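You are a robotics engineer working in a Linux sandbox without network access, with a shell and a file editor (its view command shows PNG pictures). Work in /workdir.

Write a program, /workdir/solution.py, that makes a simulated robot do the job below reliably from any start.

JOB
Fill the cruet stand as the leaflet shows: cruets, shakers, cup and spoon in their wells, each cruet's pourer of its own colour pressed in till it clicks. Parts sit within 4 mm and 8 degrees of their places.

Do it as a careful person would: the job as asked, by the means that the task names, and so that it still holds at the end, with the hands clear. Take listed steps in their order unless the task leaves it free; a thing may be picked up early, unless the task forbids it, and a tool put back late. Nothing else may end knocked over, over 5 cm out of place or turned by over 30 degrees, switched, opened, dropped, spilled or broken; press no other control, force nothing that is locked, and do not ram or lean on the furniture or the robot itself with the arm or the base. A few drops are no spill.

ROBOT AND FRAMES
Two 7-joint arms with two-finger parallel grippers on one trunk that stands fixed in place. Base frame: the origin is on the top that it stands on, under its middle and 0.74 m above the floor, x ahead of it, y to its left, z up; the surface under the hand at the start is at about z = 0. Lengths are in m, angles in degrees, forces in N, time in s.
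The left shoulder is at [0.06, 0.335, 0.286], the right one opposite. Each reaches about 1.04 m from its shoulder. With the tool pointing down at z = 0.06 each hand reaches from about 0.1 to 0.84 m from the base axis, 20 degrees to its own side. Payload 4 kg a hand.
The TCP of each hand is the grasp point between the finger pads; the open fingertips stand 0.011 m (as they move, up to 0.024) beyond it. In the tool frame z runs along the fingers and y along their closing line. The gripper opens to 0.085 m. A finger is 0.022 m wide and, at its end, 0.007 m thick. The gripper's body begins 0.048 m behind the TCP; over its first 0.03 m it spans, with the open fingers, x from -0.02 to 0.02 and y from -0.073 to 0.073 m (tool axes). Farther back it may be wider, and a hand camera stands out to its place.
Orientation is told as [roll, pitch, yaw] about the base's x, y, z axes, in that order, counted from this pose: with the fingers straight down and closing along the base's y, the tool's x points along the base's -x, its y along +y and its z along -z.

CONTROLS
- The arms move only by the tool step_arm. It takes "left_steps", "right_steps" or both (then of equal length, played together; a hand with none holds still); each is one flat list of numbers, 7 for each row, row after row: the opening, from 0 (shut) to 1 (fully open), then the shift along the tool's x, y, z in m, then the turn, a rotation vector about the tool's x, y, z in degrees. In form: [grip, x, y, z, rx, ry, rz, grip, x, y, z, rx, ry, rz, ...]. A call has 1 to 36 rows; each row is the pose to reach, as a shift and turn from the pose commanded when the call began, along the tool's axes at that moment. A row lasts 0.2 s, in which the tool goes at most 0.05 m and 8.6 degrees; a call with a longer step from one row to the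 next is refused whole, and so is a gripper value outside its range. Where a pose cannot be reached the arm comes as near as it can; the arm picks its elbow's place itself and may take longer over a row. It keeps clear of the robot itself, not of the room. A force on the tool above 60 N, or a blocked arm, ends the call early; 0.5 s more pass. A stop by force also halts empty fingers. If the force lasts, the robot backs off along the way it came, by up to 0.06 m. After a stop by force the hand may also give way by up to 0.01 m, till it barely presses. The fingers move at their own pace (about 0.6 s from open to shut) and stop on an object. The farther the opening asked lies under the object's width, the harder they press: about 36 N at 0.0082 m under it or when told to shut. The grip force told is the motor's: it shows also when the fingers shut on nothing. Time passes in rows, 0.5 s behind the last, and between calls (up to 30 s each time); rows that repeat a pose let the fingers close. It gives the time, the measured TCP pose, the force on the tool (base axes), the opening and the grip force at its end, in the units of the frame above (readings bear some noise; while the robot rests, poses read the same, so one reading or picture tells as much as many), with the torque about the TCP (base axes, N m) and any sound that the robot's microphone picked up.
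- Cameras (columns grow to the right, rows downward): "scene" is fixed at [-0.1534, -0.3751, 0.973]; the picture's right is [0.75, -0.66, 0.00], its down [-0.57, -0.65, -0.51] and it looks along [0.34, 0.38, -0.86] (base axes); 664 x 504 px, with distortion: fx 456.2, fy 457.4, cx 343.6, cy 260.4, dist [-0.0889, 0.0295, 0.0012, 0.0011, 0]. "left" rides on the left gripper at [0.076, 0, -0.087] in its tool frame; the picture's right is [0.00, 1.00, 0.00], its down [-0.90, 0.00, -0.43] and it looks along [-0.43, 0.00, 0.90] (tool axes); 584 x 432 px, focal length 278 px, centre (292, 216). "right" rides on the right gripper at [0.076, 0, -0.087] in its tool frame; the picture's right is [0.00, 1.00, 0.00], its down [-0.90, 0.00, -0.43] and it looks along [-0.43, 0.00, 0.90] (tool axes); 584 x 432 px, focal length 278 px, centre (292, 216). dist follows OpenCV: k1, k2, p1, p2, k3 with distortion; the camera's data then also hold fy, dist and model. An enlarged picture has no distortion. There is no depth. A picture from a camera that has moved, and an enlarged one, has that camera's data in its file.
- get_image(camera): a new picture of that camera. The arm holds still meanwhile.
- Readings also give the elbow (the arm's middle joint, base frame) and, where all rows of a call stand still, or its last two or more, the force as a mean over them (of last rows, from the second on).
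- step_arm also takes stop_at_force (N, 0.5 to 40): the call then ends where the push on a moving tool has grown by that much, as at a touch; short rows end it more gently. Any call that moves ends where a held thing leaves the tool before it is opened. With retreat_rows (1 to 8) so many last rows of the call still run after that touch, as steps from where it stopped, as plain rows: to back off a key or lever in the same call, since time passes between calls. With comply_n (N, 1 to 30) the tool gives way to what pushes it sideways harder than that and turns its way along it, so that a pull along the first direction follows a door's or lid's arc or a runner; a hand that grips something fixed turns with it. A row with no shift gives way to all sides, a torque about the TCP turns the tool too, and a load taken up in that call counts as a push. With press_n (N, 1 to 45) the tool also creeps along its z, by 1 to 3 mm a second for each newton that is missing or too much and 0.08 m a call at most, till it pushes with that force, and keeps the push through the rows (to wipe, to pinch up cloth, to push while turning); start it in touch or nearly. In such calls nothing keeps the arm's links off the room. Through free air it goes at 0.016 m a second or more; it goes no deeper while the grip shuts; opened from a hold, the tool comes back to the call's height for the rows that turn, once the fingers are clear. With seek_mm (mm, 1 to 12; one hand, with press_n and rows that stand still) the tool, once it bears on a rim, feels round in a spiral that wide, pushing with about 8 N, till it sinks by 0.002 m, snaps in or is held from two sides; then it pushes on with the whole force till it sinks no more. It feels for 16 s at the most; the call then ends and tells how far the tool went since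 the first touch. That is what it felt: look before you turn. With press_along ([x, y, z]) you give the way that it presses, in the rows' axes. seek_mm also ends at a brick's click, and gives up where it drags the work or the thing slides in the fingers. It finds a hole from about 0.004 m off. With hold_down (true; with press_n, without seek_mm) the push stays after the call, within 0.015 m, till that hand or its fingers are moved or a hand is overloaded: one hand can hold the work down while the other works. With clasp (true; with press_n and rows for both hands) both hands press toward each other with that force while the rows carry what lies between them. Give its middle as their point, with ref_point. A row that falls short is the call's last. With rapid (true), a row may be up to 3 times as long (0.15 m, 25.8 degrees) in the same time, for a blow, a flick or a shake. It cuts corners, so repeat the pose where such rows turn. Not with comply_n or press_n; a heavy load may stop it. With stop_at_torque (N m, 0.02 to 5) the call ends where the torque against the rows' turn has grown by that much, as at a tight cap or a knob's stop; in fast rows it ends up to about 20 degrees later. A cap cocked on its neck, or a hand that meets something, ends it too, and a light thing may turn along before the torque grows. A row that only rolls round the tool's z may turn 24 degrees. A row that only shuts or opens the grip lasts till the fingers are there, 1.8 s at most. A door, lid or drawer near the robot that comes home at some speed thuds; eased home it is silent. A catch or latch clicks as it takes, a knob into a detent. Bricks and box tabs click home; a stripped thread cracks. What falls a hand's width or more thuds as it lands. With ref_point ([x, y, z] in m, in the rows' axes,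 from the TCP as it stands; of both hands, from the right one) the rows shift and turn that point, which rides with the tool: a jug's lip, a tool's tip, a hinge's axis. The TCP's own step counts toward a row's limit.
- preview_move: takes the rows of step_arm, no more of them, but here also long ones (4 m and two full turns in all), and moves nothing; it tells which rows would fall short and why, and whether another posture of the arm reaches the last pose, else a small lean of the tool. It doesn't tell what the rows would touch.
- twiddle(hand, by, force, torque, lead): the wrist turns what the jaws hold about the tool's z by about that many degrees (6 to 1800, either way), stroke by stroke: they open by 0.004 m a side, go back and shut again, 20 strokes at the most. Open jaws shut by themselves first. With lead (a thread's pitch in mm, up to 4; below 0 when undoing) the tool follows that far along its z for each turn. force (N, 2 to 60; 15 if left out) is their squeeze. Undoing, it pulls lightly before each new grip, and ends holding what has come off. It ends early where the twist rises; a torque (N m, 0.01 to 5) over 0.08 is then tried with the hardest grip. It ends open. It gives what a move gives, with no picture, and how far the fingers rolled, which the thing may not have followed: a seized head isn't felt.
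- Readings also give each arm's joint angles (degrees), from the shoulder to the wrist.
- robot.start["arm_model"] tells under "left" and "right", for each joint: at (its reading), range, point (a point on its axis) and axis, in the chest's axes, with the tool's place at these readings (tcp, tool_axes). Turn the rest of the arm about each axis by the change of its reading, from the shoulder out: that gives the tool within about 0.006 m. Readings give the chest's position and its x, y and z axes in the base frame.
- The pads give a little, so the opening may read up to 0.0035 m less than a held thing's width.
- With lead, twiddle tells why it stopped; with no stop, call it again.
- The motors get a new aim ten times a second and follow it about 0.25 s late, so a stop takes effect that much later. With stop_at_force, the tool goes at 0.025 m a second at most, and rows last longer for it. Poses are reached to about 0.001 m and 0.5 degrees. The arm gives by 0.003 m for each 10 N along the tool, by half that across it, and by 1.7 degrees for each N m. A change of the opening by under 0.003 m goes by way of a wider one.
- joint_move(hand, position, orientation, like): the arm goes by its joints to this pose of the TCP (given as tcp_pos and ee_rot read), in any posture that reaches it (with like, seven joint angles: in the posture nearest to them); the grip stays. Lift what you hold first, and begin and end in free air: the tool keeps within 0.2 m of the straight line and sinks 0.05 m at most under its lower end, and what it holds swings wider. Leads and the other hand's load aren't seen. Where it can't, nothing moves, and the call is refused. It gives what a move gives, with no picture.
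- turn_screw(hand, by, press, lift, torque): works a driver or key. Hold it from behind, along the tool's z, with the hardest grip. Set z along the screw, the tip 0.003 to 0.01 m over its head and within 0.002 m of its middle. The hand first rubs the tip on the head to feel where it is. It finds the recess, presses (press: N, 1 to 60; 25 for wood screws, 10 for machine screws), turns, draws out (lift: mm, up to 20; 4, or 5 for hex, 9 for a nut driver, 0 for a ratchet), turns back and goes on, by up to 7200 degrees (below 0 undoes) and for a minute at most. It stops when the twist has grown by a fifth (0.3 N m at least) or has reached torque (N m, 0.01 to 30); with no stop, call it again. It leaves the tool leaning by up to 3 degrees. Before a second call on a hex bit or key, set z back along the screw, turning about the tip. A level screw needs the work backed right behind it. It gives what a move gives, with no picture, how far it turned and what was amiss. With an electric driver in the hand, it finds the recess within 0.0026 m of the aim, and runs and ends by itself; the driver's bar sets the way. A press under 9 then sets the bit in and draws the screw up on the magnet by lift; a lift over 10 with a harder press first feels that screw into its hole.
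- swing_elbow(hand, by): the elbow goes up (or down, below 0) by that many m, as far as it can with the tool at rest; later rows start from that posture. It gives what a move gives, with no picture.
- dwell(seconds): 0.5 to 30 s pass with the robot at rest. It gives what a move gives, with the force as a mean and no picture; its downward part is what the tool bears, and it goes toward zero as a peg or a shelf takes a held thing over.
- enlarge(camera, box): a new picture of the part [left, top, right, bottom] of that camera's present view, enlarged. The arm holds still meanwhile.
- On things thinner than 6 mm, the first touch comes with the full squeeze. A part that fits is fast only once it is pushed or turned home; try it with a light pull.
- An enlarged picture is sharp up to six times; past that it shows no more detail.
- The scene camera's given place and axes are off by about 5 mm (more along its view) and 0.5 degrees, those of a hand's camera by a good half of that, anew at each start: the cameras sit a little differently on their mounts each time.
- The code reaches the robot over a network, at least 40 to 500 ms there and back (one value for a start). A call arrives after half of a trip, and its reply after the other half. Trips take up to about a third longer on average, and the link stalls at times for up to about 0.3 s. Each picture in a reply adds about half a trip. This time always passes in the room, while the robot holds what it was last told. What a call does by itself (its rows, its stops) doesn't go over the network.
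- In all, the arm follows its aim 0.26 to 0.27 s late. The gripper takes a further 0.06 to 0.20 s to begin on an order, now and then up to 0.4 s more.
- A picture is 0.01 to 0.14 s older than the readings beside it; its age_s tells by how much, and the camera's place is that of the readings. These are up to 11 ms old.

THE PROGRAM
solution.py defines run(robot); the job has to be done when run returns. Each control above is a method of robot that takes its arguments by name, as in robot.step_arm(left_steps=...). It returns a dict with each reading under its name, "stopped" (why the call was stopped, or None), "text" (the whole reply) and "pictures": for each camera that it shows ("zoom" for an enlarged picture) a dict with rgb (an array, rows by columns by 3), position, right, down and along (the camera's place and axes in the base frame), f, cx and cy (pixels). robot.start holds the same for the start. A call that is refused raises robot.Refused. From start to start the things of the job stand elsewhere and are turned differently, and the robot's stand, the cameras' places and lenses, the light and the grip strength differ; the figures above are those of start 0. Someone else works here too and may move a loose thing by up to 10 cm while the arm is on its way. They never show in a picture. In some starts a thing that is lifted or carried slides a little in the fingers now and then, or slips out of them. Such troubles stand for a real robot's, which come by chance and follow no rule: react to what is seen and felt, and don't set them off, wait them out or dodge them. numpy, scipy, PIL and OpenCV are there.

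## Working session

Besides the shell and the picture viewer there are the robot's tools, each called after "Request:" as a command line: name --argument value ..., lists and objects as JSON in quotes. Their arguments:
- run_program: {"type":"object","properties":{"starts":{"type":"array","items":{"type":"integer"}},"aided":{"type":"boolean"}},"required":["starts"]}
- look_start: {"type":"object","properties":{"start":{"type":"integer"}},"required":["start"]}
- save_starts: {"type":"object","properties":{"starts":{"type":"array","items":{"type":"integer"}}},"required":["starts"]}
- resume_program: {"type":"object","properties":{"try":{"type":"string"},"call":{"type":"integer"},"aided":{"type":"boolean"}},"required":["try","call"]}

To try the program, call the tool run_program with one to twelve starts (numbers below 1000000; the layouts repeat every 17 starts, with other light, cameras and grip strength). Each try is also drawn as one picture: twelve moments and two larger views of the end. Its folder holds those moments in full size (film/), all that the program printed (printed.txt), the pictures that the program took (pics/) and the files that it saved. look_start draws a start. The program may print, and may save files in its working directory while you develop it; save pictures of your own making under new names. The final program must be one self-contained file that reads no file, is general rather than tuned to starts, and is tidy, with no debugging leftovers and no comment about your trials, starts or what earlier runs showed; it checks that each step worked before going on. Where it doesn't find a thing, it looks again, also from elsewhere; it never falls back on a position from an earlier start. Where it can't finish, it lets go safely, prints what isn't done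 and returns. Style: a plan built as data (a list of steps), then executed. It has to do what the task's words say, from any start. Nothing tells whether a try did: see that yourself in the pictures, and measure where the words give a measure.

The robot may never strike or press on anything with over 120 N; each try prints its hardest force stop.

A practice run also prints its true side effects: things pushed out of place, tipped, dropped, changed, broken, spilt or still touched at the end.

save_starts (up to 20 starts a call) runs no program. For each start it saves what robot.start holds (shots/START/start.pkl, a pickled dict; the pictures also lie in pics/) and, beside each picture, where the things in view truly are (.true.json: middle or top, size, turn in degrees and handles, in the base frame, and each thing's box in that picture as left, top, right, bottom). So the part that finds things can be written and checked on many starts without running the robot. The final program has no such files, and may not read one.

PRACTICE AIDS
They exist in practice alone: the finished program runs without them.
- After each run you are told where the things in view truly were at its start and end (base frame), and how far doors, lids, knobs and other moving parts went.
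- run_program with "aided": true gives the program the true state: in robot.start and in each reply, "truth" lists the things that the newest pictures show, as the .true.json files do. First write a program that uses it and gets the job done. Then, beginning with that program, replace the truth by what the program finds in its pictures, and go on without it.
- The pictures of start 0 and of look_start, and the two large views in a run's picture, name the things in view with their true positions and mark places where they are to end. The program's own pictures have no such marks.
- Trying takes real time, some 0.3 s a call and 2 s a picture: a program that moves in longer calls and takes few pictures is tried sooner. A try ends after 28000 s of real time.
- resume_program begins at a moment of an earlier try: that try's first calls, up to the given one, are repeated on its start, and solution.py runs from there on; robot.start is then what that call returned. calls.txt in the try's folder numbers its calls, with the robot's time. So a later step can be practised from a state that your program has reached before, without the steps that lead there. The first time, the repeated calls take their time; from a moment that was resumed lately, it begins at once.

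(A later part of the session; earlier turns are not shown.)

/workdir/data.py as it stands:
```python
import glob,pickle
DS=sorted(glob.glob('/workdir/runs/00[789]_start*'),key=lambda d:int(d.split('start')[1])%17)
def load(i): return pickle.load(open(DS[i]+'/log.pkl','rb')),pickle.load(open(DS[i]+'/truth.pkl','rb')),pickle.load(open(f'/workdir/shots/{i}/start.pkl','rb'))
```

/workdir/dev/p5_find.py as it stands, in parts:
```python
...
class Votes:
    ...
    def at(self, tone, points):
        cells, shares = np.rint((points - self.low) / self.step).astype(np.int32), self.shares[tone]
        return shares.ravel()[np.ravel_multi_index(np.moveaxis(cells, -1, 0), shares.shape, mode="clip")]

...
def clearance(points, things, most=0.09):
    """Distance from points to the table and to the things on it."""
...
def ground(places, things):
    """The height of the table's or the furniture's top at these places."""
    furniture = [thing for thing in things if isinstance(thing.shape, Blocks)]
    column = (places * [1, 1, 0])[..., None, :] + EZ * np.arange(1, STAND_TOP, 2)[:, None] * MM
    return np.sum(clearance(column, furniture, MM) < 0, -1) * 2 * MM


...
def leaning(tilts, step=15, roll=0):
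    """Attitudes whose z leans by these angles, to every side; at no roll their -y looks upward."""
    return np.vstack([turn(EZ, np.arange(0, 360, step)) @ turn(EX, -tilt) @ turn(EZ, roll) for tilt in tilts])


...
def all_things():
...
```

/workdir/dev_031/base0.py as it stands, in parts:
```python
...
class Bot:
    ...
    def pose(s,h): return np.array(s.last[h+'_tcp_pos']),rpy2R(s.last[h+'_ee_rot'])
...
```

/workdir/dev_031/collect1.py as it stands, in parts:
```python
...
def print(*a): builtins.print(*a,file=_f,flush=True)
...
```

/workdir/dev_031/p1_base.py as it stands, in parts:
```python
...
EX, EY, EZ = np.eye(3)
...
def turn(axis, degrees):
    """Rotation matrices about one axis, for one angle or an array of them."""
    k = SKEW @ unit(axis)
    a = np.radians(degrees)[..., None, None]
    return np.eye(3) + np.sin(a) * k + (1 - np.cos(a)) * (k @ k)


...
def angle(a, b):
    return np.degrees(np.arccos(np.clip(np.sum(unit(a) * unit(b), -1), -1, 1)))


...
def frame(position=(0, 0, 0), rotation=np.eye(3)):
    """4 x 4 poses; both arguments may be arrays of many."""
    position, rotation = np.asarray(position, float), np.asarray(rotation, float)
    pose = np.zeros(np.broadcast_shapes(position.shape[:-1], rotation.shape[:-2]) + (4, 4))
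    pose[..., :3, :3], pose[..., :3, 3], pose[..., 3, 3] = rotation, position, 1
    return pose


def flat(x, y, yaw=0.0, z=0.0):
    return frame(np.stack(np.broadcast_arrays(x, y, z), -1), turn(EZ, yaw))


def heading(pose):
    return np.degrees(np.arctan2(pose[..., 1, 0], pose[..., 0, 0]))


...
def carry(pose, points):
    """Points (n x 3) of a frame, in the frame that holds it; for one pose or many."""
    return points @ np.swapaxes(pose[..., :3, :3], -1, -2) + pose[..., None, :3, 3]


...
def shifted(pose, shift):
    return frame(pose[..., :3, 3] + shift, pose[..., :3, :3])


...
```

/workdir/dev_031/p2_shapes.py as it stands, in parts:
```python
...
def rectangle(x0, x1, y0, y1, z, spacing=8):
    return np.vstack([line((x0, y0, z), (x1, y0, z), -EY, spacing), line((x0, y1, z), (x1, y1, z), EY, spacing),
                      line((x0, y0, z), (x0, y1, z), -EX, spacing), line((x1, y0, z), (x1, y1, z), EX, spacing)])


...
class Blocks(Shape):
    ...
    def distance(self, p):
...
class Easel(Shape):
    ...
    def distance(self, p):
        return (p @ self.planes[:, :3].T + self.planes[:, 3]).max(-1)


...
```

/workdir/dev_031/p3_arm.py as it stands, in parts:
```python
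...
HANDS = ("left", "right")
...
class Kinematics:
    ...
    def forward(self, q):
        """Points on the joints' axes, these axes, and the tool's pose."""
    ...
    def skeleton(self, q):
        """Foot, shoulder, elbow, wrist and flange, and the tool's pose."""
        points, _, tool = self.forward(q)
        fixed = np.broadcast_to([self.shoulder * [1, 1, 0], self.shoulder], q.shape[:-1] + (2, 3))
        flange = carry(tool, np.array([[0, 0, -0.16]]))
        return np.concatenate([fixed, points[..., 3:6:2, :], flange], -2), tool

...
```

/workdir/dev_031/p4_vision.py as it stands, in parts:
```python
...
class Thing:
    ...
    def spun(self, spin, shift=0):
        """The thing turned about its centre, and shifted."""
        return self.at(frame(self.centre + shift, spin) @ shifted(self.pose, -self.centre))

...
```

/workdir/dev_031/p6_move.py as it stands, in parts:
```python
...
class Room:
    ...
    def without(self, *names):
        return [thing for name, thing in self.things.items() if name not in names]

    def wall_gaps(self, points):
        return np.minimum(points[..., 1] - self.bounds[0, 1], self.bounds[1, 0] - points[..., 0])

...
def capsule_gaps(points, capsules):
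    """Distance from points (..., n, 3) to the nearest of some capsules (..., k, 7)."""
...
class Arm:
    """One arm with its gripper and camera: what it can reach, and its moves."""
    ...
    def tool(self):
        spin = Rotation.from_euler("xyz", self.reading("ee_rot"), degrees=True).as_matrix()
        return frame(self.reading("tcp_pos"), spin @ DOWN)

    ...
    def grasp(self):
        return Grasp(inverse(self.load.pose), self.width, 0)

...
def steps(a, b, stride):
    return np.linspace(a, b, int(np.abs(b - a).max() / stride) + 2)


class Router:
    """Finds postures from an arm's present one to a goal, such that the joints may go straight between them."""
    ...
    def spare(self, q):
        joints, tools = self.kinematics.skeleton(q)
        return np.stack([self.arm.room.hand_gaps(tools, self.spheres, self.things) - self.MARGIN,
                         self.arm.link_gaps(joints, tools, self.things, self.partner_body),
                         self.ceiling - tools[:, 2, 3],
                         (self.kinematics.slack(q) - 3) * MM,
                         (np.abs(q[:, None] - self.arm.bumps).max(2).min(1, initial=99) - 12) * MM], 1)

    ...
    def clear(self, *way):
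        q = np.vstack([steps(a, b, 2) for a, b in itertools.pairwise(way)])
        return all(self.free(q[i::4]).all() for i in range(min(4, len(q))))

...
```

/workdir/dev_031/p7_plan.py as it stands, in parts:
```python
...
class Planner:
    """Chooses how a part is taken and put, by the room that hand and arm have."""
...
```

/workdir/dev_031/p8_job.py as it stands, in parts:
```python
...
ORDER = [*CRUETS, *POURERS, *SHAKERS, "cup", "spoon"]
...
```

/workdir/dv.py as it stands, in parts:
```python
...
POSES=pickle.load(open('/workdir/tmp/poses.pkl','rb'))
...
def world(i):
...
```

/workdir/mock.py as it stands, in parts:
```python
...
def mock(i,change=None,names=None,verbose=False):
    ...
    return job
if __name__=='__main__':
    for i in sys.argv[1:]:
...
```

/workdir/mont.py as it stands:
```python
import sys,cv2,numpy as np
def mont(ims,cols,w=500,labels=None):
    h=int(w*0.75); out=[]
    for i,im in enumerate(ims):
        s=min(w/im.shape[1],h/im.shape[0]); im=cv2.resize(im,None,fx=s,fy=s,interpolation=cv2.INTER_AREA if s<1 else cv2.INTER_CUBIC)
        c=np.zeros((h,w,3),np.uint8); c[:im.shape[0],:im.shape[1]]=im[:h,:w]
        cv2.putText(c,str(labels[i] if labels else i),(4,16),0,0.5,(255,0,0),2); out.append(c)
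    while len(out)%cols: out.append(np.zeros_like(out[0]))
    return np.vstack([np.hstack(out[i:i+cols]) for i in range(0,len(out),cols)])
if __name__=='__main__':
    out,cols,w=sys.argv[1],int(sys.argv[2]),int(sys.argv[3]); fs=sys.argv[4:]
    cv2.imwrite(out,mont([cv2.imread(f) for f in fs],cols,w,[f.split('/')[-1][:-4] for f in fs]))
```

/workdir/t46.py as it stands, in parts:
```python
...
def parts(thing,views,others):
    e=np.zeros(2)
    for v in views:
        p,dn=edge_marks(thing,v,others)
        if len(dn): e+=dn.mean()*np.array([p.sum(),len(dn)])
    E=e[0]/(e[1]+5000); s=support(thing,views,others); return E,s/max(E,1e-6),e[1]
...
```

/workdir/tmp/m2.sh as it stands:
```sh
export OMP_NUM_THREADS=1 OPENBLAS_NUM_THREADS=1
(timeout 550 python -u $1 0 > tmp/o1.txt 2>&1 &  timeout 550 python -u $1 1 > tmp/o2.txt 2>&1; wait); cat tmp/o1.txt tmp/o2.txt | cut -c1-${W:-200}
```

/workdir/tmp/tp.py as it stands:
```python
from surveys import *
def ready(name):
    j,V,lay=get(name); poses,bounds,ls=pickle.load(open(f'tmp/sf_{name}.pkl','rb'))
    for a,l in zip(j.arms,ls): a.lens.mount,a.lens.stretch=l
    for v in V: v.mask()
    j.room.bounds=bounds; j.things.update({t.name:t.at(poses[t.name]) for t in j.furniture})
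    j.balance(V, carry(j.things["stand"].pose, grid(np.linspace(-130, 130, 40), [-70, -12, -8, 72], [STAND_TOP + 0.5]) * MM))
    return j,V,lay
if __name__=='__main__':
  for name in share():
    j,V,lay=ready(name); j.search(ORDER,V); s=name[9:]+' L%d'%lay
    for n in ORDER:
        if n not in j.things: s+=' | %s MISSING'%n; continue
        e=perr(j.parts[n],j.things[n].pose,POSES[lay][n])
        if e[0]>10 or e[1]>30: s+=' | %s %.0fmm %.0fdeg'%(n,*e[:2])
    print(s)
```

```bash
cd /workdir && cat dev/p7_plan.py
```

```text
# ---------------------------------------------------------------- choosing grasps and viewpoints

# Where a shape may be held, in mm and degrees: the height on its axis, its width there, how far the
# fingertips go past that point, the slants of the tool from the axis, and a cost.
HOLDS = {
    CRUET: [(112, 26.2, 9, (0,), 0), (112, 26.2, 9, (15,), 1.5), (113, 26.2, 7, (30, 45), 2),
            (62, 44, 11, (45, 60, 75, 90, 105, 125), 1.5)],
    POURER: [(22, 26.8, 6.5, (0,), 0), (22, 26.8, 6.5, (15,), 0.3), (22, 26.8, 5, (30,), 0.6),
             (22.5, 26.8, 3.5, (45,), 1), (27, 26.8, 6, (60, 75), 0.8), (26, 26.8, 6, (90,), 0.8),
             (26, 26.8, 3, (60, 90), 2.5), (46, 7.6, 5, (0, 30, 60, 90), 7), (20, 26.8, 4, (120, 150), 1)],
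    SHAKER: [(54, 35, 12, (0, 15), 0), (50, 35, 8, (30, 60, 75, 90), 0.2), (50, 35, 6, (45,), 0.3),
             (25, 35, 6, (90, 110), 1.5), (20, 35, 7, (135,), 1)],
    CUP: [(52, 57.6, 14, (0, 15), 0), (51, 57.6, 11, (30, 45, 60, 75, 90), 0.3), (18, 50, 10, (110, 135), 1)],
    SPOON: [(69, 14, 1, (45,), 0), (70, 14, 2.5, (52,), 0), (71, 14, 4, (60,), 0), (74, 14, 6.5, (75, 90), 0),
            (69, 14, 6, (45, 60), -0.5), (65, 14, 1, (37,), 0), (60, 14, 0, (30,), 0.5), (52, 14, -3.5, (24,), 4),
            (74, 14, 3, (110, 130), 0), (45, 14, 4, (75, 90), 1), (45, 14, 1, (110,), 1), (45, 14, -3, (130,), 2),
            (74, 14, 2.5, (90,), 2), (22, 14, 1, (60, 90, 120), 4),
            (110.5, 45, 8, (0, 15, 30, 45, 60, 90), 9), (110.5, 45, 3.5, (60, 90), 10)],
}
# The same for a spoon that is awkward to get at, each with the turns that take the tool round the spoon.
ODD_SPOON_HOLDS = [
    (turn(EZ, [180]), [(32, 14, -1.5, (90,), 0), (45, 14, -1.5, (90,), 1), (110.5, 45, -1.5, (90,), 6)]),
    (turn(EZ, [-20, 20]), [(height, 14, 1, (60, 90, 120), 12) for height in (22, 48, 70)]),
    (turn(EY, [-36, -18, 18, 36]), [(110.5, 45, 6, (55, 90, 125), 12)]),
]
FINGER_ROOM, RELEASE_ROOM = 12 * MM, 9 * MM
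BACK_OFF, LIFT = 50 * MM, 50 * MM
EASY, HOPELESS = 10, 60
ROLLS = frame(0 * EX, turn(EZ, np.arange(0, 360, 15)))
ATTITUDES = np.vstack([(turn(EZ, side) @ turn(EY, lean) @ turn(EZ, -side)) @ turn(EZ, np.arange(0, 360, 30)) @ DOWN
                       for lean, side in [(0, 0), *itertools.product((14, 28, 42, 56), range(0, 360, 30))]])
MEETINGS = flat(0.36, 0, np.arange(0, 360, 30), 0.25)
Pick = collections.namedtuple("Pick", "cost arm grasp posture rest relayed", defaults=[None, False])
Place = collections.namedtuple("Place", "cost goal posture")


def grasps(shape):
    """Tool poses in a part's frame; a round part's may be rolled about its axis."""
    groups = [([np.eye(3)], HOLDS[shape])] + ODD_SPOON_HOLDS * (shape is SPOON)
    for spins, holds in groups:
        for spin, (height, width, bite, slants, cost) in itertools.product(spins, holds):
            for slant, flip in itertools.product(slants, (0, 180)):
                tool = frame(EZ * height * MM, spin @ turn(EZ, -90) @ turn(EY, slant) @ DOWN @ turn(EZ, flip))
                yield Grasp(tool @ frame(EZ * (bite * MM - fingertip(width * MM))), width * MM, cost)


def backed(tool, distance=BACK_OFF):
    return tool @ frame(-EZ * distance)


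def rolled(shape, pose):
    """The poses in which a part looks the same, but for a label."""
    return pose[None] if shape is SPOON else pose @ ROLLS


def ranked(costs):
    """The indices of the finite costs, the lowest first."""
    return np.argsort(costs)[:np.isfinite(costs).sum()]


class Planner:
    """Chooses how a part is taken and put, by the room that hand and arm have."""

    def __init__(self, room, arms, failures=()):
        self.room, self.arms, self.failures = room, arms, failures
        self.detours = collections.Counter()

    def hand_costs(self, tools, sweeps):
        """The cost of each tool pose, by its slant and by the tightest of some (poses, spheres, things)."""
        costs = (angle(tools[:, :3, 2], -EZ) / 50) ** 2
        gaps = np.where(costs < 3.4, 1.0, -1.0)
        for poses, spheres, things in sweeps:
            if (alive := gaps > 0).any():
                gaps[alive] = np.minimum(gaps[alive], self.room.hand_gaps(poses[alive], spheres, things))
        costs += (np.maximum(7 - gaps / MM, 0) / 3) ** 2 + 2 * np.maximum(2 - gaps / MM, 0)
        return np.where(gaps > 0, costs, np.inf)

    def pick_costs(self, part, grasp):
        """The grasp at every roll that the part allows, and what each costs."""
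        up = part.pose[2, :3]
        rolls = rolled(part.shape, flat(0, 0, 0 if part.shape is SPOON else np.degrees(np.arctan2(up[1], up[0]))))
        tools, others = part.pose @ rolls @ grasp.tool, self.room.without(part.name)
        shut, spread = hand_beads(grasp.width), hand_beads(grasp.width + FINGER_ROOM)
        costs = self.hand_costs(tools, [(tools, shut, others)]
                                + [(backed(tools, back), spread, others) for back in (0, 0.025, BACK_OFF)]
                                + [(shifted(tools, EZ * rise), shut, others) for rise in (LIFT / 2, LIFT)])
        if part.shape is CRUET:
            costs += (norm(tools[:, :2, 3] - part.centre[:2]) / (25 * MM)) ** 2
        for failed in self.failures:
            alike = (angle(tools[:, :3, 2], failed[:3, 2]) < 12) & (np.abs(tools[:, :3, 1] @ failed[:3, 1]) > 0.9)
            costs += 4 * (alike & (norm(tools[:, :3, 3] - failed[:3, 3]) < 10 * MM))
        return rolls @ grasp.tool, costs

    def place_costs(self, part, grasp, goal, mates):
        """The goal at every roll that the part allows, and what it costs to put the part there in this grasp."""
        goals = rolled(part.shape, goal)
        tools = goals @ grasp.tool
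        others = self.room.without(part.name, *(set(mates) - {"stand"}))
        strangers = self.room.without(part.name, *mates)
        column = np.vstack([part.at(goal).skin + EZ * rise for rise in (3 * MM, LIFT / 2, LIFT)])
        if clearance(column, strangers).min() < 2 * MM:
            return goals, np.full(len(goals), np.inf)
        shut, spread = hand_beads(grasp.width), hand_beads(grasp.width + RELEASE_ROOM)
        return goals, self.hand_costs(tools, [(backed(tools, d), spread, others) for d in (0, 0.025, BACK_OFF)]
                                      + [(shifted(tools, EZ * rise), shut, others) for rise in (0, LIFT / 2, LIFT)])

    @staticmethod
    def cheapest(costs, solve, count=4):
        """Of the first few workable choices by these costs, the cheapest in all: (cost, index, posture)."""
        solved = ((costs[i] + found[0], i, found[1]) for i in ranked(costs) if (found := solve(i)))
        return min(itertools.islice(solved, count), key=lambda entry: entry[0], default=None)

    def pick(self, arm, part, grasp, tools, costs):
        others = self.room.without(part.name)

        def solve(i):
            tool = part.pose @ tools[i]
            return arm.posture_for([backed(tool), tool, shifted(tool, EZ * LIFT)], others)

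        best = self.cheapest(costs, solve)
        return best and Pick(best[0], arm, grasp._replace(tool=tools[best[1]]), best[2])

    def place(self, arm, part, grasp, goals, costs, near=None, partner_body=None):
        others = self.room.without(part.name)

        def solve(i):
            tool = goals[i] @ grasp.tool
            return arm.posture_for([shifted(tool, EZ * LIFT), tool, backed(tool)], others, near, partner_body)

        best = self.cheapest(costs, solve)
        return best and Place(best[0], goals[best[1]], best[2])

    def transfer(self, part, goal, mates, picks):
        """The best pick after which the part can be put at the goal, or None; picks remembers work done."""
        best = None
        for dear in (False, True):
            choices = []
            for number, grasp in enumerate(grasps(part.shape)):
                if (grasp.cost > 5) != dear or best and best.cost < grasp.cost + 3:
                    continue
                if number not in picks:
                    picks[number] = self.pick_costs(part, grasp)
                if np.isfinite(picks[number][1]).any():
                    places = self.place_costs(part, grasp, goal, mates)
                    choices.append((grasp.cost + picks[number][1].min() + places[1].min(), number, grasp, places))
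            for (least, number, grasp, places), arm in itertools.product(sorted(choices), self.arms):
                if least + 2 > (best.cost if best else 1e9):
                    break
                if (number, arm) not in picks:
                    picks[number, arm] = self.pick(arm, part, grasp, *picks[number])
                if (pick := picks[number, arm]) and (place := self.place(arm, part, grasp, *places, pick.posture)):
                    if not best or grasp.cost + pick.cost + place.cost < best.cost:
                        best = pick._replace(cost=grasp.cost + pick.cost + place.cost)
        return best

    def all_picks(self, part):
        """The picks of a part, whatever is to be done with it, the best first."""
        picks = [pick._replace(cost=pick.cost + grasp.cost) for grasp in grasps(part.shape) for arm in self.arms
                 if (pick := self.pick(arm, part, grasp, *self.pick_costs(part, grasp)))]
        return sorted(picks, key=lambda pick: pick.cost)

    def turning(self, part, goal):
        """The best pick by which a part can be turned where it sits, and its poses on the way; or None.

        Where no hand can turn it all the way to the goal, a share of the way will do.
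        """
        others = self.room.without(part.name)
        for share, pick in itertools.product((1, 0.5, 0.25, 0.12), self.all_picks(part)):
            way = between(part.pose, goal, np.linspace(0, share, 25))
            tools = way[::3] @ pick.grasp.tool
            tools = np.array([backed(tools[0]), *tools, backed(tools[-1])])
            if (self.room.hand_gaps(tools, hand_beads(pick.grasp.width + RELEASE_ROOM), others).min() > 0
                    and (found := pick.arm.posture_for(tools, others))):
                return pick._replace(posture=found[1]), way
        return None

    def meeting(self, giver, part, hold, goal, mates):
        """The pick by which the other hand takes a part for the goal, and where the giver holds it out; or None."""
        taker, things, choices = giver.partner, self.room.without(part.name), []
        holding = placed(hold.tool, hand_capsules(hold.width))
        for grasp in grasps(part.shape):
            spheres = hand_beads(grasp.width + FINGER_ROOM)
            points = carry(np.array([backed(grasp.tool, d) for d in (0, 0.025, BACK_OFF)]), spheres[:, :3])
            if (capsule_gaps(points, holding) - spheres[:, 3]).min() < 8 * MM:
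                continue
            place = self.place(taker, part, grasp, *self.place_costs(part, grasp, goal, mates), None, giver.parked_body)
            for pose in MEETINGS if place else ():
                offer, tool = pose @ hold.tool, pose @ grasp.tool
                if (given := giver.posture_for([offer, backed(offer, 0.1)], things)) and (taken := taker.posture_for(
                        [backed(tool, 0.1), tool], things, place.posture, giver.kinematics.capsules(given[1]))):
                    cost = grasp.cost + place.cost + (given[0] + taken[0]) / 2
                    choices.append((Pick(cost, taker, grasp, taken[1]), offer, given[1]))
        return min(choices, key=lambda choice: choice[0].cost, default=None)

    def relay(self, part, goal, mates):
        """The best pick after which the other hand can take the part over and put it at the goal, or None."""
        picks = (pick._replace(cost=pick.cost + meeting[0].cost, relayed=True) for pick in self.all_picks(part)
                 if (meeting := self.meeting(pick.arm, part, pick.grasp, goal, mates)))
        return min(itertools.islice(picks, 8), key=lambda pick: pick.cost, default=None)

    def way(self, part, goal, mates, later=None):
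        """The best pick towards the goal, with the rest or the change of hands that it needs if any, or None.

        With a later planner, the part is only set aside for now, to where that one can take it from.
        """
        picks, ways = {}, []
        if not later and (pick := self.transfer(part, goal, mates, picks)):
            if pick.cost < EASY:
                return pick
            ways.append(pick)
        if not later and part.shape is SPOON and (pick := self.relay(part, goal, mates)):
            ways.append(pick)
        for rest in self.rests(part):
            if first := self.transfer(part, rest, [], picks):
                second = (later or self).transfer(part.at(rest), goal, mates, {})
                cost = first.cost + (second.cost if second else HOPELESS + 2) + 6 * self.detours[part.name] - 2
                ways.append(first._replace(cost=cost, rest=rest))
                if len(ways) > 20 or second and second.cost < EASY - 3 + len(ways) / 2:
                    break
        return min(ways, key=lambda way: way.cost, default=None)

    def tug(self, part):
        """An arm, its posture, and its tool poses to draw a cornered part into the open by a fingertip; or None."""
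        others, spheres = self.room.without(part.name), hand_beads(0)
        walls = [thing for thing in others if thing.shape is not BOARD]
        top = part.skin[np.argmax(part.skin[:, 2] - norm((part.skin - part.centre)[:, :2]) / 4)]
        pulls = ring(16) * 50 * MM
        trails = part.skin + EZ * 3 * MM + pulls[:, None, None] * np.linspace(0, 1, 5)[:, None, None]
        gaps = np.minimum(self.room.gaps(trails, others), capsule_gaps(trails, self.room.fixtures)).min(2)
        ends = (part.skin + pulls[:, None]) * [1, 1, 0] + EZ * (part.low[2] + 15 * MM)
        scope = np.minimum(self.room.gaps(ends + EZ * 0.04, walls), capsule_gaps(ends, self.room.fixtures))
        costs = norm((part.centre + pulls - [0.38, 0, 0])[:, :2] * [2, 1]) - 3 * np.minimum(scope, 0.05).mean(1)
        costs[gaps.min(1) < np.minimum(gaps[:, 0], 0) - MM] = np.inf
        for pull, behind, arm in itertools.product(pulls[ranked(costs)], (0.4, 0.2, 0), self.arms):
            tools = backed(frame(top - behind * pull, ATTITUDES), fingertip(0))
            ways = shifted(tools[:, None], np.array([EZ * 30 * MM, 0 * pull, pull, pull + EZ * 30 * MM]))
            if best := self.cheapest(self.hand_costs(tools, [(ways[:, i], spheres, others) for i in range(4)]),
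                                     lambda i: arm.posture_for(ways[i], others)):
                return arm, best[2], ways[best[1]]
        return None

    def rests(self, part, tipping=False):
        """Poses in which the part may be set down at a free spot, the upright ones first; or ones that it tips from."""
        others = self.room.without(part.name)
        obstacles = [thing for thing in others if thing.shape not in (BOARD, DRYING_BOARD)]
        spots = grid(np.arange(0.14, 0.56, 0.02), np.arange(-0.36, 0.5, 0.02), [0])
        foot = ring(8) * (70 * MM if part.shape is SPOON else 30 * MM)
        floors = ground(spots[:, None] + np.vstack([foot, foot / 2]), others)
        spots[:, 2] = floors[:, 0]
        headroom = self.room.gaps(spots + EZ * 0.09, others) + clearance(spots + EZ * 0.09, obstacles)
        costs = norm((spots[:, :2] - [0.38, np.clip(part.centre[1], -0.25, 0.25)]) * [1.5, 1]) - 4 * headroom
        crowded = clearance(spots[:, None] + EZ * 25 * MM + foot, obstacles).min(1) < 20 * MM
        costs[(np.ptp(floors, axis=1) > 0) | (floors[:, 0] > 15 * MM) | crowded] = np.inf
        chosen = []
        while len(chosen) < 5 and np.isfinite(costs).any():
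            chosen.append(spots[costs.argmin()])
            costs[norm(spots - chosen[-1]) < 0.11] = np.inf
        if tipping:
            groups = [leaning((tilt,), 45, roll) for tilt in (70, 110, 45, 20) for roll in (0, 180)]
        elif part.shape is SPOON:
            groups = [leaning((82.2,), 30), leaning((90,), 90, 180)]
        else:
            groups = [np.eye(3)[None], leaning((84.5 if part.shape is CUP else 90,), 45)]
        for spins, spot in itertools.product(groups, chosen):
            for spin in spins:
                guess = part.at(frame(spot, spin) @ frame(-part.shape.centre))
                yield shifted(guess.pose, EZ * (spot[2] - guess.skin[:, 2].min()))


SIGHT = unit([-0.24, 0, 1])


def towards(direction):
    """A wish for viewpoint: to look from this direction."""
    return lambda tools, sights: (angle(sights, -direction) / 12) ** 2


def viewpoint(arm, target, points, distance, earlier, slope, wish=None):
    """A tool pose and posture from which the camera shows the points well, unlike the earlier views, or None."""
    spins, farther = np.vstack([ATTITUDES] * 2), np.repeat([0, 1], len(ATTITUDES))
    sights = spins @ SIGHT
    eyes = target - (distance * (1 + 0.3 * farther))[:, None] * sights
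    tools = frame(eyes - spins @ arm.lens.mount[:3, 3], spins)
    things, partner = arm.room.without(), arm.partner
    hiders = [thing for thing in things if thing.distance(target[None])[0] > 3 * MM]
    bodies = np.vstack([arm.room.fixtures]
                       + [partner.body(hand=hand_capsules(partner.width))] * (partner.load is not None))
    costs = (norm(tools[:, :3, 3] - arm.tool[:3, 3]) / 0.25 + ((angle(sights, -EZ) - slope) / 15) ** 2 + 1.5 * farther
             + angle(spins[:, :, 0], arm.tool[:3, 0]) / 70 + angle(spins[:, :, 2], -EZ) / 40)
    for view in earlier:
        costs += (np.maximum(42 - angle(sights, target - view.pose[:3, 3]), 0) / 10) ** 2
    costs += wish(tools, sights) if wish else 0
    costs[~arm.kinematics.may_reach(tools)] = np.inf
    for batch in np.array_split(np.flatnonzero(np.isfinite(costs)), 16):
        probes = points[:, None] + (eyes[batch, None] - points)[:, :, None] * np.geomspace(0.015, 0.7, 16)[:, None]
        costs[batch] += 8 * ((clearance(probes, hiders, MM) < 0) | (capsule_gaps(probes, bodies) < 0)).any(2).mean(1)
    spheres = arm.spheres()

    def solve(i):
        return arm.room.hand_gaps(tools[i], spheres, things) > 22 * MM and arm.posture_for([tools[i]], things)

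    best = Planner.cheapest(costs, solve)
    return best and (tools[best[1]], best[2])
```

```bash
cd /workdir && time W=200 bash tmp/m2.sh tmp/tp.py | tr '\n' ';'
```

```text
34 L0;36 L2;38 L4;42 L8;46 L12;49 L15;51 L0;53 L2;55 L4;57 L6;59 L8;61 L10;63 L12;65 L14;67 L16;69 L1;71 L3;73 L5;75 L7;77 L9;79 L11;81 L13;83 L15;85 L0;0 L0;12 L12;2 L2;4 L4;7 L7;35 L1;37 L3;41 L7;44 L10;47 L13;50 L16;52 L1;54 L3;56 L5;58 L7;60 L9;62 L11;64 L13;66 L15;68 L0;70 L2;72 L4;74 L6;76 L8;78 L10 | cup 10mm 12deg;80 L12;82 L14;84 L16;86 L1;1 L1;13 L13;3 L3;6 L6;9 L9;
real	8m26.482s
user	16m34.633s
sys	0m4.103s
```

```bash
cd /workdir && cat > synth.py <<'E'
"""mock on made-up layouts: python synth.py seed..."""
from mock import *
WALL=[-.540,-.690,-.440,-.590,-.540,-.540,-.540,-.640,-.740,-.590,-.540,-.640,-.640,-.640,-.490,-.440,-.640]
def scatter(seed):
    def change(job):
        rng=np.random.default_rng(seed); i=seed%17; room=job.room
        for n in ORDER+['stand']: old=job.things.pop(n)
        while True:
            k=rng.integers(17); yaw=rng.choice([rng.normal(-90,3),rng.uniform(-180,180)])
            st=old.at(flat(rng.uniform(0.19,0.35),WALL[i]+0.6+rng.uniform(-0.06,0.06),yaw))
            sk=carry(st.pose,rectangle(-135,135,-75,75,8)[:,0])
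            if clearance(sk+EZ*0.0,room.without(),0.05).min()>0.005 and capsule_gaps(sk,room.fixtures).min()>0.02: break
        job.things['stand']=st
        for n in ORDER:
            for _ in range(5000):
                k=rng.integers(17); p=job.parts[n].at(POSES[k][n]); tilt=angle(p.pose[:3,2],EZ)
                if n=='spoon': p=p.at(frame(p.centre,leaning((82.2,),30)[0])@frame(-p.shape.centre))
                elif tilt<30: p=p.at(flat(*p.centre[:2]))
                else: p=p.at(frame(p.centre,leaning((84.5 if n=='cup' else 90,),30)[0])@frame(-p.shape.centre))
                p=p.spun(turn(EZ,rng.uniform(0,360)),np.append(rng.normal(0,0.035,2)+[0,WALL[i]-WALL[k]],0))
                g=ground(p.skin,room.without())
                if g.max()>0.015 or np.ptp(g)>0: continue
                p=p.at(shifted(p.pose,EZ*(g.max()-p.skin[:,2].min())))
                solid=[t for t in room.without()]
                if clearance(np.vstack([p.skin,(p.skin+p.centre)/2])+EZ*0.004,solid).min()<0.0035: continue
                if min([p.distance(t.skin).min() for t in solid if t.name in job.parts],default=1)<0.004: continue
                if room.wall_gaps(p.skin).min()<0.01 or capsule_gaps(p.skin,room.fixtures).min()<0.02 or p.low[0]<0.11 or p.high[1]>room.bounds[1,1]-0.01: continue
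                job.things[n]=p; break
            else: raise RuntimeError(n)
    return change
if __name__=='__main__':
    for s in sys.argv[1:]:
        if s!='-v':
            print(s,end=' L'); mock(int(s)%17,scatter(int(s)),verbose='-v' in sys.argv)
E
export OMP_NUM_THREADS=1 OPENBLAS_NUM_THREADS=1
(timeout 2000 python -u synth.py $(seq 100 119) > tmp/s1.txt 2>&1 & timeout 2000 python -u synth.py $(seq 120 139) > tmp/s2.txt 2>&1; wait); cat tmp/s1.txt tmp/s2.txt | cut -c1-220
```

```text
Still running in the background as job /tmp/bash_jobs.1000/5fb7c68d7e4f (pid 29984).
```

```bash
cd /workdir; cat tmp/s1.txt tmp/s2.txt | sed -E 's/watch [0-9/]+//; s/adj:[a-z]+[0-9]+ ?//g; s/press:[a-z]+ ?//' | cut -c1-220
```

```text
100 L15 sim1231 cpu22   ora>rest:r90/27 spo:l60/14 OK
101 L16 sim1325 cpu50   lem>rest:l75/44 spo>rest:l110/14 spo:r30/14 OK
102 L0 sim1251 cpu21   spo>rest:r90/14 spo:r30/14 OK
103 L1 sim916 cpu327   !the cup could not be put down !Not done: the cup is not in its place; the spoon is not in i
104 L2 sim1178 cpu26   nowatch:spo spo:r60/14 OK
105 L3 sim1298 cpu40   sal>rest:r110/35 spo>rest:l57/45 spo:r30/14 OK
106 L4 sim1283 cpu21   spo>rest:r90/14 spo:r52/14 OK
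107 L5 sim1288 cpu25   spo>rest:l75/14 spo:l45/14 OK
108 L6 sim1171 cpu35   spo:r0/45 OK
109 L7 sim1148 cpu15   lem>rest:l75/44 spo:r37/14 OK
110 L8 sim1232 cpu22   nowatch:oil spo>rest:r110/14 spo:r45/14 OK
111 L9 sim1270 cpu37   lem>rest:l60/44 spo>rest:r75/14 spo:r30/14 OK
112 L10 sim1412 cpu39   lem>rest:l75/44 nowatch:cup spo>rest:r90/14 spo:r45/14 OK
113 L11 sim1149 cpu25   spo:l37/14 OK
114 L12 sim1380 cpu50   oil>rest:r75/44 spo>rest:r110/14 spo:l37/14 OK
115 L13 sim1313 cpu24   lem>rest:l75/44 spo>rest:r110/14 spo:r52/14 OK
116 L14 sim1237 cpu21   spo>rest:r62/45 spo:r52/14 OK
117 L15 sim1349 cpu21   lem>rest:l90/44 spo:r60/14 OK
118 L16 sim1439 cpu32   pep>rest:r75/35 spo>rest:r75/14 spo:l30/14 OK
119 L0 sim1385 cpu29   pep>rest:r90/35 spo:r45/14 OK
120 L1 sim1256 cpu36   spo>rest:r110/14 spo:l37/14 OK
121 L2 sim1205 cpu23   spo:l45/14 OK
122 L3 sim1267 cpu23   pur>rest:r120/27 spo:r15/45 OK
123 L4 sim1263 cpu25   spo:r52/14 OK
124 L5 sim1252 cpu20   lem>rest:l75/44 spo>rest:r60/14 spo:l60/14 OK
125 L6 sim1311 cpu36   lem>rest:l60/44 spo>rest:l90/14 spo:l37/14 OK
126 L7 sim1223 cpu40   spo>rest:l75/14 spo:l37/14 OK
127 L8 sim1237 cpu17   oil>rest:l60/44 spo:l60/14 OK
128 L9 sim1017 cpu287   !the left arm finds no way !the salt shaker could not be put down sal>rest:l45/35 !Not done: the salt shaker is not in its place; the cup is no
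129 L10 sim1384 cpu27   gre>rest:r90/27 spo>rest:r110/14 spo:r37/14 OK
130 L11 sim1210 cpu17   lem>rest:r75/44 spo:l45/14 OK
131 L12 sim2778 cpu69   pep>rest:l75/35 spo>rest:r118/45 nowatch:spo spo:l30/14 !Not done: the balsamic cruet is not in its place; the purple
132 L13 sim1374 cpu19   lem>rest:l90/44 spo>rest:r90/14 spo:l60/14 OK
133 L14 sim1251 cpu23   spo>rest:l75/14 spo:l45/14 OK
134 L15 sim1244 cpu16   cup>rest:r90/58 spo:r60/14 OK
135 L16 sim1208 cpu19   lem>rest:l75/44 spo:r45/14 OK
136 L0 sim1125 cpu49   nowatch:spo spo:r62/45 OK
137 L1 sim1339 cpu26   spo>rest:r90/14 spo:l30/14 OK
138 L2 sim1246 cpu19   spo:l45/14 OK
139 L3 sim1374 cpu19   pep>rest:l15/35 lem>rest:l60/44 spo:r37/14 OK
```

```bash
cd /workdir; cat > tmp/ts.py <<'E'
from synth import *
import dv
seed=int(sys.argv[1]); name=sys.argv[2]
class Stop(BaseException): pass
_travel=Arm.travel; cnt=[0]
def travel(s,tool,posture):
    try: return _travel(s,tool,posture)
    except NoWay:
        r=Router(s,posture)
        print('NOWAY',s.hand,s.load and s.load.name,'from',np.round(s.tool[:3,3]*1e3),np.round(s.posture),'to',np.round(tool[:3,3]*1e3),np.round(posture),'spare',np.round(r.spare(r.ends)*1e3).tolist())
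        cnt[0]+=1
        if cnt[0]==1: pickle.dump((s.hand,{n:t.pose for n,t in s.room.things.items()},s.load and (s.load.name,s.load.pose),dict(s.readings),tool,posture),open(f'tmp/noway{seed}.pkl','wb'))
        if cnt[0]>3: raise Stop
        raise
Arm.travel=travel
_way=Planner.way
def way(s,part,*a):
    w=_way(s,part,*a)
    if part.name.startswith(name): print('way',part.name,np.round(part.centre*1e3),'axis',part.pose[:3,2],w and (round(w.cost,1),w.arm.hand,np.round(w.posture),round(angle(w.grasp.tool[:3,2],-EZ)),None if w.rest is None else np.round(w.rest[:3,3]*1e3)))
    return w
Planner.way=way
ch=scatter(seed)
def change(job):
    ch(job); st=job.things['stand']; print('stand',st.centre,heading(st.pose),job.room.bounds.ravel())
try: mock(seed%17,change,verbose=True)
except Stop: pass
E
export OMP_NUM_THREADS=1 OPENBLAS_NUM_THREADS=1; (python tmp/ts.py 103 cup > tmp/o1.txt 2>&1 & python tmp/ts.py 128 salt > tmp/o2.txt 2>&1; wait); python tmp/ts.py 131 bal > tmp/o3.txt 2>&1; cat tmp/o1.txt tmp/o2.txt; head -12 tmp/o3.txt
```

```text
stand [ 0.3  -0.1   0.02] -92.13159288898581 [ 0.   -0.69  0.73  0.51]
way cup [ 152. -482.   28.] axis [0. 0. 1.] (np.float64(5.7), 'right', array([ 169.,  -51.,  -89.,  134.,  -45.,   71., -118.]), 15, None)
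NOWAY right cup from [ 152. -483.  107.] [ 171.  -50.  -88.  136.  -44.   70. -118.] to [269.  -1. 121.] [  69.   27.    0.  112.   21.   45. -117.] spare [[5.0, 30.0, 273.0, 1.0, 87.0], [5.0, 44.0, 259.0, 30.0, 87.0]]
NOWAY right cup from [ 152. -483.  107.] [ 171.  -50.  -88.  136.  -44.   70. -118.] to [269.  -1. 121.] [  35.   38.  -51.  111.   50.   62. -145.] spare [[5.0, 30.0, 273.0, 1.0, 87.0], [5.0, 44.0, 259.0, 27.0, 87.0]]
NOWAY right cup from [ 152. -483.  107.] [ 171.  -50.  -88.  136.  -44.   70. -118.] to [269.  -1. 121.] [102.  37.  51. 110. -17.  50. -92.] spare [[5.0, 30.0, 273.0, 1.0, 87.0], [5.0, 44.0, 259.0, 32.0, 87.0]]
NOWAY right cup from [ 152. -483.  107.] [ 171.  -50.  -88.  136.  -44.   70. -118.] to [269.  -3. 121.] [ 64.  20.  -0. 126.  23.  23. -57.] spare [[5.0, 30.0, 273.0, 1.0, 87.0], [5.0, 44.0, 259.0, 14.0, 87.0]]
stand [ 0.27 -0.    0.02] 123.43458353878414 [ 0.   -0.59  0.66  0.61]
way salt shaker [163. 485.  17.] axis [-1.  0.  0.] (np.float64(17.1), 'left', array([  97.,  -79., -100.,  136.,  -52.,  105.,   32.]), 45, array([380., 240.,  12.]))
way salt shaker [163. 485.  17.] axis [-1.  0.  0.] (np.float64(18.8), 'left', array([  97.,  -79., -100.,  136.,  -52.,  105.,   32.]), 45, None)
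NOWAY left None from [ 83. 514. 162.] [-112.   14.    0.  132.  -20.   59.   96.] to [100. 498.  63.] [  97.  -79. -100.  136.  -52.  105.   32.] spare [[5.0, 44.0, 498.0, 10.0, 87.0], [5.0, 44.0, 597.0, 6.0, 87.0]]
792 the left arm finds no way ['adj:lem25', 'press:gre', '!the left arm finds no way']
way salt shaker [163. 485.  17.] axis [-1.  0.  0.] (np.float64(19.2), 'left', array([  96.,  -79., -100.,  136.,  -52.,  105., -148.]), 45, array([380., 240.,  12.]))
NOWAY left None from [187. 483. 184.] [-99.  15. -72. 129.  24.  61.  12.] to [100. 498.  63.] [  96.  -79. -100.  136.  -52.  105. -148.] spare [[5.0, 44.0, 476.0, 13.0, 87.0], [5.0, 19.0, 597.0, 6.0, 87.0]]
808 the left arm finds no way ['adj:lem25', 'press:gre', '!the left arm finds no way', '!the left arm finds no way']
way salt shaker [163. 485.  17.] axis [-1.  0.  0.] (np.float64(27.3), 'left', array([  97.,  -79., -100.,  136.,  -52.,  105.,   32.]), 45, None)
NOWAY left None from [ 83. 514. 162.] [-149.   20.  -46.  131.   -7.   55.   78.] to [100. 498.  63.] [  97.  -79. -100.  136.  -52.  105.   32.] spare [[5.0, 44.0, 498.0, 11.0, 87.0], [5.0, 44.0, 597.0, 6.0, 87.0]]
821 the left arm finds no way ['press:gre', '!the left arm finds no way', '!the left arm finds no way', '!the left arm finds no way']
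way salt shaker [163. 485.  17.] axis [-1.  0.  0.] (np.float64(27.9), 'left', array([  96.,  -79., -100.,  136.,  -52.,  105., -148.]), 45, None)
NOWAY left None from [191. 475. 183.] [-149.  -23.  -91.  130.  -13.   58.   37.] to [100. 498.  63.] [  96.  -79. -100.  136.  -52.  105. -148.] spare [[5.0, 44.0, 477.0, 12.0, 87.0], [5.0, 19.0, 597.0, 6.0, 87.0]]
stand [ 0.21 -0.09  0.02] 11.6402713564901 [ 0.   -0.64  0.71  0.56]
way balsamic cruet [601. 217.  22.] axis [0.97 0.24 0.  ] None
way balsamic cruet [601. 217.  22.] axis [0.97 0.24 0.  ] None
way balsamic cruet [601. 217.  22.] axis [0.97 0.24 0.  ] None
way balsamic cruet [601. 217.  22.] axis [0.97 0.24 0.  ] None
way balsamic cruet [601. 217.  22.] axis [0.97 0.24 0.  ] None
way balsamic cruet [601. 217.  22.] axis [0.97 0.24 0.  ] None
way balsamic cruet [601. 217.  22.] axis [0.97 0.24 0.  ] None
way balsamic cruet [601. 217.  22.] axis [0.97 0.24 0.  ] None
way balsamic cruet [601. 217.  22.] axis [0.97 0.24 0.  ] None
way balsamic cruet [601. 217.  22.] axis [0.97 0.24 0.  ] None
NOWAY right None from [ 400. -320.  560.] [-65. -15. -41.  72. -19.  95.  17.] to [  59. -111.  284.] [ 13. -24. -98. 118.  17.  74. 125.] spare [[5.0, 44.0, 100.0, 19.0, 87.0], [5.0, 33.0, 376.0, 11.0, 87.0]]
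```

```bash
cd /workdir && sed -n 1,13p dev/p3_arm.py; sed -n 58,142p dev/p3_arm.py; grep -n "REAR" dev/p*.py | head -5; python -c "
import pickle;S=pickle.load(open('shots/1/start.pkl','rb'))
for h in ('left','right'): print([j['range'] for j in S['arm_model'][h]['joints']] if 'joints' in S['arm_model'][h] else S['arm_model'][h].keys())"
```

```text
# ---------------------------------------------------------------- the robot's own body
# A capsule is a row of two end points and a radius.

HANDS = ("left", "right")
DOWN = np.diag([-1.0, 1.0, -1.0])
FULL_OPENING = 85 * MM
ELBOW_REAR, HAND_REAR = -0.14, 0.01
TRUNK = np.array([(0, 0, 10, 0, 0, 40, 52), (50, -6, 102, -95, -6, 102, 22), (50, 6, 102, -95, 6, 102, 22),
                  (0, 0, 110, -190, 0, 800, 20)]) * MM




class Kinematics:
    """One arm's joints, with elbow and wrist always bent the same way; every method takes many postures at once."""
    LINK_RADII = np.array([52, 56, 50, 46]) * MM

    def __init__(self, start, hand):
        model = start["arm_model"][hand]
        chest = frame(start["chest position"], np.transpose(start["chest axes"]))
        self.rest, self.limits = np.array(model["at"]), np.array(model["range"])
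        self.limits[2], self.limits[5, 0] = (-112, 112), 6
        self.points = carry(chest, np.array(model["point"]))
        self.axes = unit(model["axis"]) @ chest[:3, :3].T
        self.tool = chest @ frame(model["tcp"], np.transpose(model["tool_axes"]))
        points, axes, self.upright = self.forward(np.zeros(7))
        self.signs = np.sign(axes @ (EY + EZ))
        self.shoulder = np.append(points[0, :2], points[1, 2])
        self.upper, self.fore, self.hand = np.diff([*points[1::2, 2], self.upright[2, 3]])

    def forward(self, q):
        """Points on the joints' axes, these axes, and the tool's pose."""
        a, skews = np.radians(q - self.rest)[..., None, None], np.moveaxis(SKEW @ self.axes.T, -1, 0)
        spins = np.eye(3) + np.sin(a) * skews + (1 - np.cos(a)) * (skews @ skews)
        moves = frame(self.points - (spins @ self.points[..., None])[..., 0], spins)
        for i in range(1, 7):
            moves[..., i, :, :] = moves[..., i - 1, :, :] @ moves[..., i, :, :]
        points, axes = ((moves[..., :3, :3] @ v[..., None])[..., 0] for v in (self.points, self.axes))
        return points + moves[..., :3, 3], axes, moves[..., 6, :, :] @ self.tool

    def skeleton(self, q):
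        """Foot, shoulder, elbow, wrist and flange, and the tool's pose."""
        points, _, tool = self.forward(q)
        fixed = np.broadcast_to([self.shoulder * [1, 1, 0], self.shoulder], q.shape[:-1] + (2, 3))
        flange = carry(tool, np.array([[0, 0, -0.16]]))
        return np.concatenate([fixed, points[..., 3:6:2, :], flange], -2), tool

    def capsules(self, q):
        joints = self.skeleton(q)[0]
        return np.column_stack([joints[:-1], joints[1:], self.LINK_RADII])

    def follow(self, q, goal, rounds=3):
        """The postures that the arm slides into on its way from q to nearby tool poses."""
        for _ in range(rounds):
            points, axes, tool = self.forward(q)
            rates = np.concatenate([np.cross(axes, tool[..., None, :3, 3] - points), axes], -1)
            error = np.concatenate([goal[..., :3, 3] - tool[..., :3, 3],
                                    np.cross(tool[..., :3, :3], goal[..., :3, :3], axis=-2).sum(-1) / 2], -1)
            pull = np.linalg.solve(np.swapaxes(rates, -1, -2) @ rates + 1e-5 * np.eye(6), error[..., None])
            q = q + np.degrees(rates @ pull)[..., 0]
        return q

    def slack(self, q):
        """Degrees left to the nearest joint limit."""
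        return np.minimum(q - self.limits[:, 0], self.limits[:, 1] - q).min(-1)

    def may_reach(self, goal):
        span = norm(goal[..., :3, 3] - self.hand * goal[..., :3, 2] - self.shoulder)
        return (span > 0.25) & (span < self.upper + self.fore - 0.012)

    def postures(self, goal, swings=np.arange(-75, 76, 15)):
        """All postures for one tool pose, with the elbow swung by these angles from the top."""
        if not self.may_reach(goal):
            return np.zeros((0, 7))
        wrist = goal[:3, 3] - self.hand * goal[:3, 2] - self.shoulder
        span, along = norm(wrist), unit(wrist)
        foot = (self.upper ** 2 - self.fore ** 2 + span ** 2) / (2 * span)
        top = unit(EZ - along[2] * along) * np.sqrt(self.upper ** 2 - foot ** 2)
        elbow = foot * along + turn(along, swings) @ top

        def aim(direction, side):
            return (np.degrees(np.arctan2(side * direction[:, 1], side * direction[:, 0])),
                    side * angle(direction, EZ))

        found = []
        for shoulder_side in (1, -1):
            q1, q2 = aim(elbow, shoulder_side)
            spin = turn(EZ, q1) @ turn(EY, q2)
            q3, q4 = aim(np.einsum("nji,nj->ni", spin, wrist - elbow), 1)
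            left = np.swapaxes(spin @ turn(EZ, q3) @ turn(EY, q4), 1, 2) @ goal[:3, :3] @ self.upright[:3, :3].T
            q5, q6 = aim(left[:, :, 2], self.signs[5])
            q7 = aim(left[:, 2] * [-1, 1, 1], self.signs[5])[0]
            found.append(np.stack([q1, q2, q3, q4, q5, q6, q7], 1) * self.signs)
        q = np.vstack(found)
        q = self.follow(q[self.slack(q) > 0], goal, 2)
        return q[(self.slack(q) > 3) & (norm(self.forward(q)[2][:, :3, 3] - goal[:3, 3]) < MM)]
dev/p3_arm.py:9:ELBOW_REAR, HAND_REAR = -0.14, 0.01
dev/p6_move.py:142:        return np.minimum.reduce([room[:, 2:].min(1), joints[:, 2, 0] - ELBOW_REAR, tools[:, 0, 3] - HAND_REAR,
dict_keys(['at', 'range', 'point', 'axis', 'slides', 'tcp', 'tool_axes'])
dict_keys(['at', 'range', 'point', 'axis', 'slides', 'tcp', 'tool_axes'])
```

```bash
cd /workdir && cat > tmp/tr.py <<'E'
from dv import *
import warnings; warnings.simplefilter('ignore')
def setup(seed):
    hand,things,load,readings,tool,posture=pickle.load(open(f'tmp/noway{seed}.pkl','rb'))
    room,arms,parts=world(seed%17); al={t.name:t for t in sum(all_things(),[])}
    room.things.clear(); room.things.update({n:al[n].at(p) for n,p in things.items()})
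    arms[0].readings.update(readings); a=arms[HANDS.index(hand)]
    if load: a.load=al[load[0]].at(load[1])
    return a,tool,posture
if __name__=='__main__':
  for seed in (103,128):
    a,tool,posture=setup(seed); print(a.kinematics.limits.tolist(), a.kinematics.shoulder)
    r=Router(a,posture); q=steps(*r.ends,15)
    print(np.hstack([np.round(q),np.round(r.spare(q)*1e3)[:,:4],np.round(a.kinematics.skeleton(q)[0][:,2]*1e3),np.round(a.kinematics.forward(q)[2][:,:3,3]*1e3)]).astype(int))
    for ceil in (0.38,0.5,0.66):
        out=[]
        for k in range(3):
            r=Router(a,posture); r.ceiling=ceil; t0=time.time(); w=r.way(False); out.append((bool(w),round(time.time()-t0)))
        print(seed,ceil,out)
        if w: print(np.round(w))
E
export OMP_NUM_THREADS=1 OPENBLAS_NUM_THREADS=1; python tmp/tr.py
```

```text
[[-175.0, 175.0], [-126.0, 126.0], [-112.0, 112.0], [2.0, 145.0], [-175.0, 175.0], [6.0, 117.0], [-175.0, 175.0]] [ 0.06 -0.33  0.29]
[[ 171  -50  -88  136  -44   70 -118    5   30  273    1  386 -371  549  152 -483  107]
 [ 156  -39  -75  133  -35   67 -118    5   25  212    9  313 -430  608   48 -533  168]
 [ 142  -28  -63  129  -26   63 -117    5  -89  160   13  226 -449  654  -79 -503  220]
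 [ 127  -17  -50  126  -16   60 -117    5 -185  130   16  144 -427  687 -175 -389  250]
 [ 113   -6  -38  122   -7   56 -117    5 -201  130   20   85 -371  704 -191 -224  250]
 [  98    5  -25  119    2   52 -117  -33 -116  158   23   61 -294  705 -106  -66  222]
 [  84   16  -13  116   12   49 -117  -33   31  206   26   79 -215  690   64   21  174]
 [  69   27    0  112   21   45 -117    5   44  259   30  134 -151  660  269   -1  121]]
103 0.38 [(False, 5), (False, 5), (False, 5)]
103 0.5 [(True, 2), (True, 3), (True, 2)]
[[ 171.  -50.  -88.  136.  -44.   70. -118.]
 [ 172.  -91.  -44.  117.   -1.   87. -102.]
 [ 171.  -91.  -43.  116.    5.   93. -102.]
 [ 123.  -35.    3.  116.    5.   94.  -87.]
 [  79.   20.   -7.  115.   15.   48. -117.]
 [  69.   27.    0.  112.   21.   45. -117.]]
103 0.66 [(True, 0), (True, 0), (True, 0)]
[[ 171.  -50.  -88.  136.  -44.   70. -118.]
 [ 153.  -37.  -73.  132.  -33.   66. -117.]
 [ 168.  -43.  -28.  101.   -9.  114. -128.]
 [ 141.  -44.  -11.  109.    1.  106. -113.]
 [ 138.  -42.  -12.  108.    1.  106. -113.]
 [ 124.  -41.   -4.  111.    7.  103. -105.]
 [ 103.  -16.   -8.   99.    9.   93. -111.]
 [  67.   27.   -0.  111.   21.   47. -116.]
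 [  69.   27.    0.  112.   21.   45. -117.]]
[[-175.0, 175.0], [-126.0, 126.0], [-112.0, 112.0], [2.0, 145.0], [-175.0, 175.0], [6.0, 117.0], [-175.0, 175.0]] [0.06 0.33 0.29]
[[-112   14    0  132  -20   59   96    5   44  498   10   18  420  695   83  514  162]
 [ -97    7   -7  132  -22   62   92    5   44  468   10   48  380  704  165  488  192]
 [ -82    0  -14  133  -24   65   87    5   44  443    9   55  332  707  225  426  217]
 [ -67   -6  -21  133  -27   69   82    5   44  424    9   36  288  704  250  341  236]
 [ -53  -13  -28  133  -29   72   78    5   44  413    9   -3  258  696  234  254  247]
 [ -38  -19  -36  133  -31   75   73    5   44  410    9  -57  248  682  180  182  250]
 [ -23  -26  -43  134  -34   78   68    5   24  415    8 -116  264  662  100  142  245]
 [  -8  -33  -50  134  -36   82   64    5  -29  429    8 -169  306  638   12  142  231]
 [   7  -39  -57  134  -38   85   59    5  -76  448    8 -207  372  609  -66  180  212]
 [  22  -46  -64  134  -41   88   55    5 -127  473    8 -220  453  576 -117  248  187]
 [  37  -52  -71  135  -43   92   50    5 -142  500    7 -203  540  538 -132  330  160]
 [  52  -59  -79  135  -45   95   45    5 -120  527    7 -157  622  498 -110  408  133]
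 [  67  -66  -86  135  -48   98   41    5  -66  554    7  -82  689  455  -56  469  106]
 [  82  -72  -93  135  -50  101   36    5    9  577    7   13  730  409   19  500   83]
 [  97  -79 -100  136  -52  105   32    5   44  597    6  120  740  362  100  498   63]]
128 0.38 [(False, 4), (False, 4), (False, 4)]
128 0.5 [(True, 3), (False, 4), (False, 4)]
128 0.66 [(False, 4), (True, 4), (False, 4)]
```

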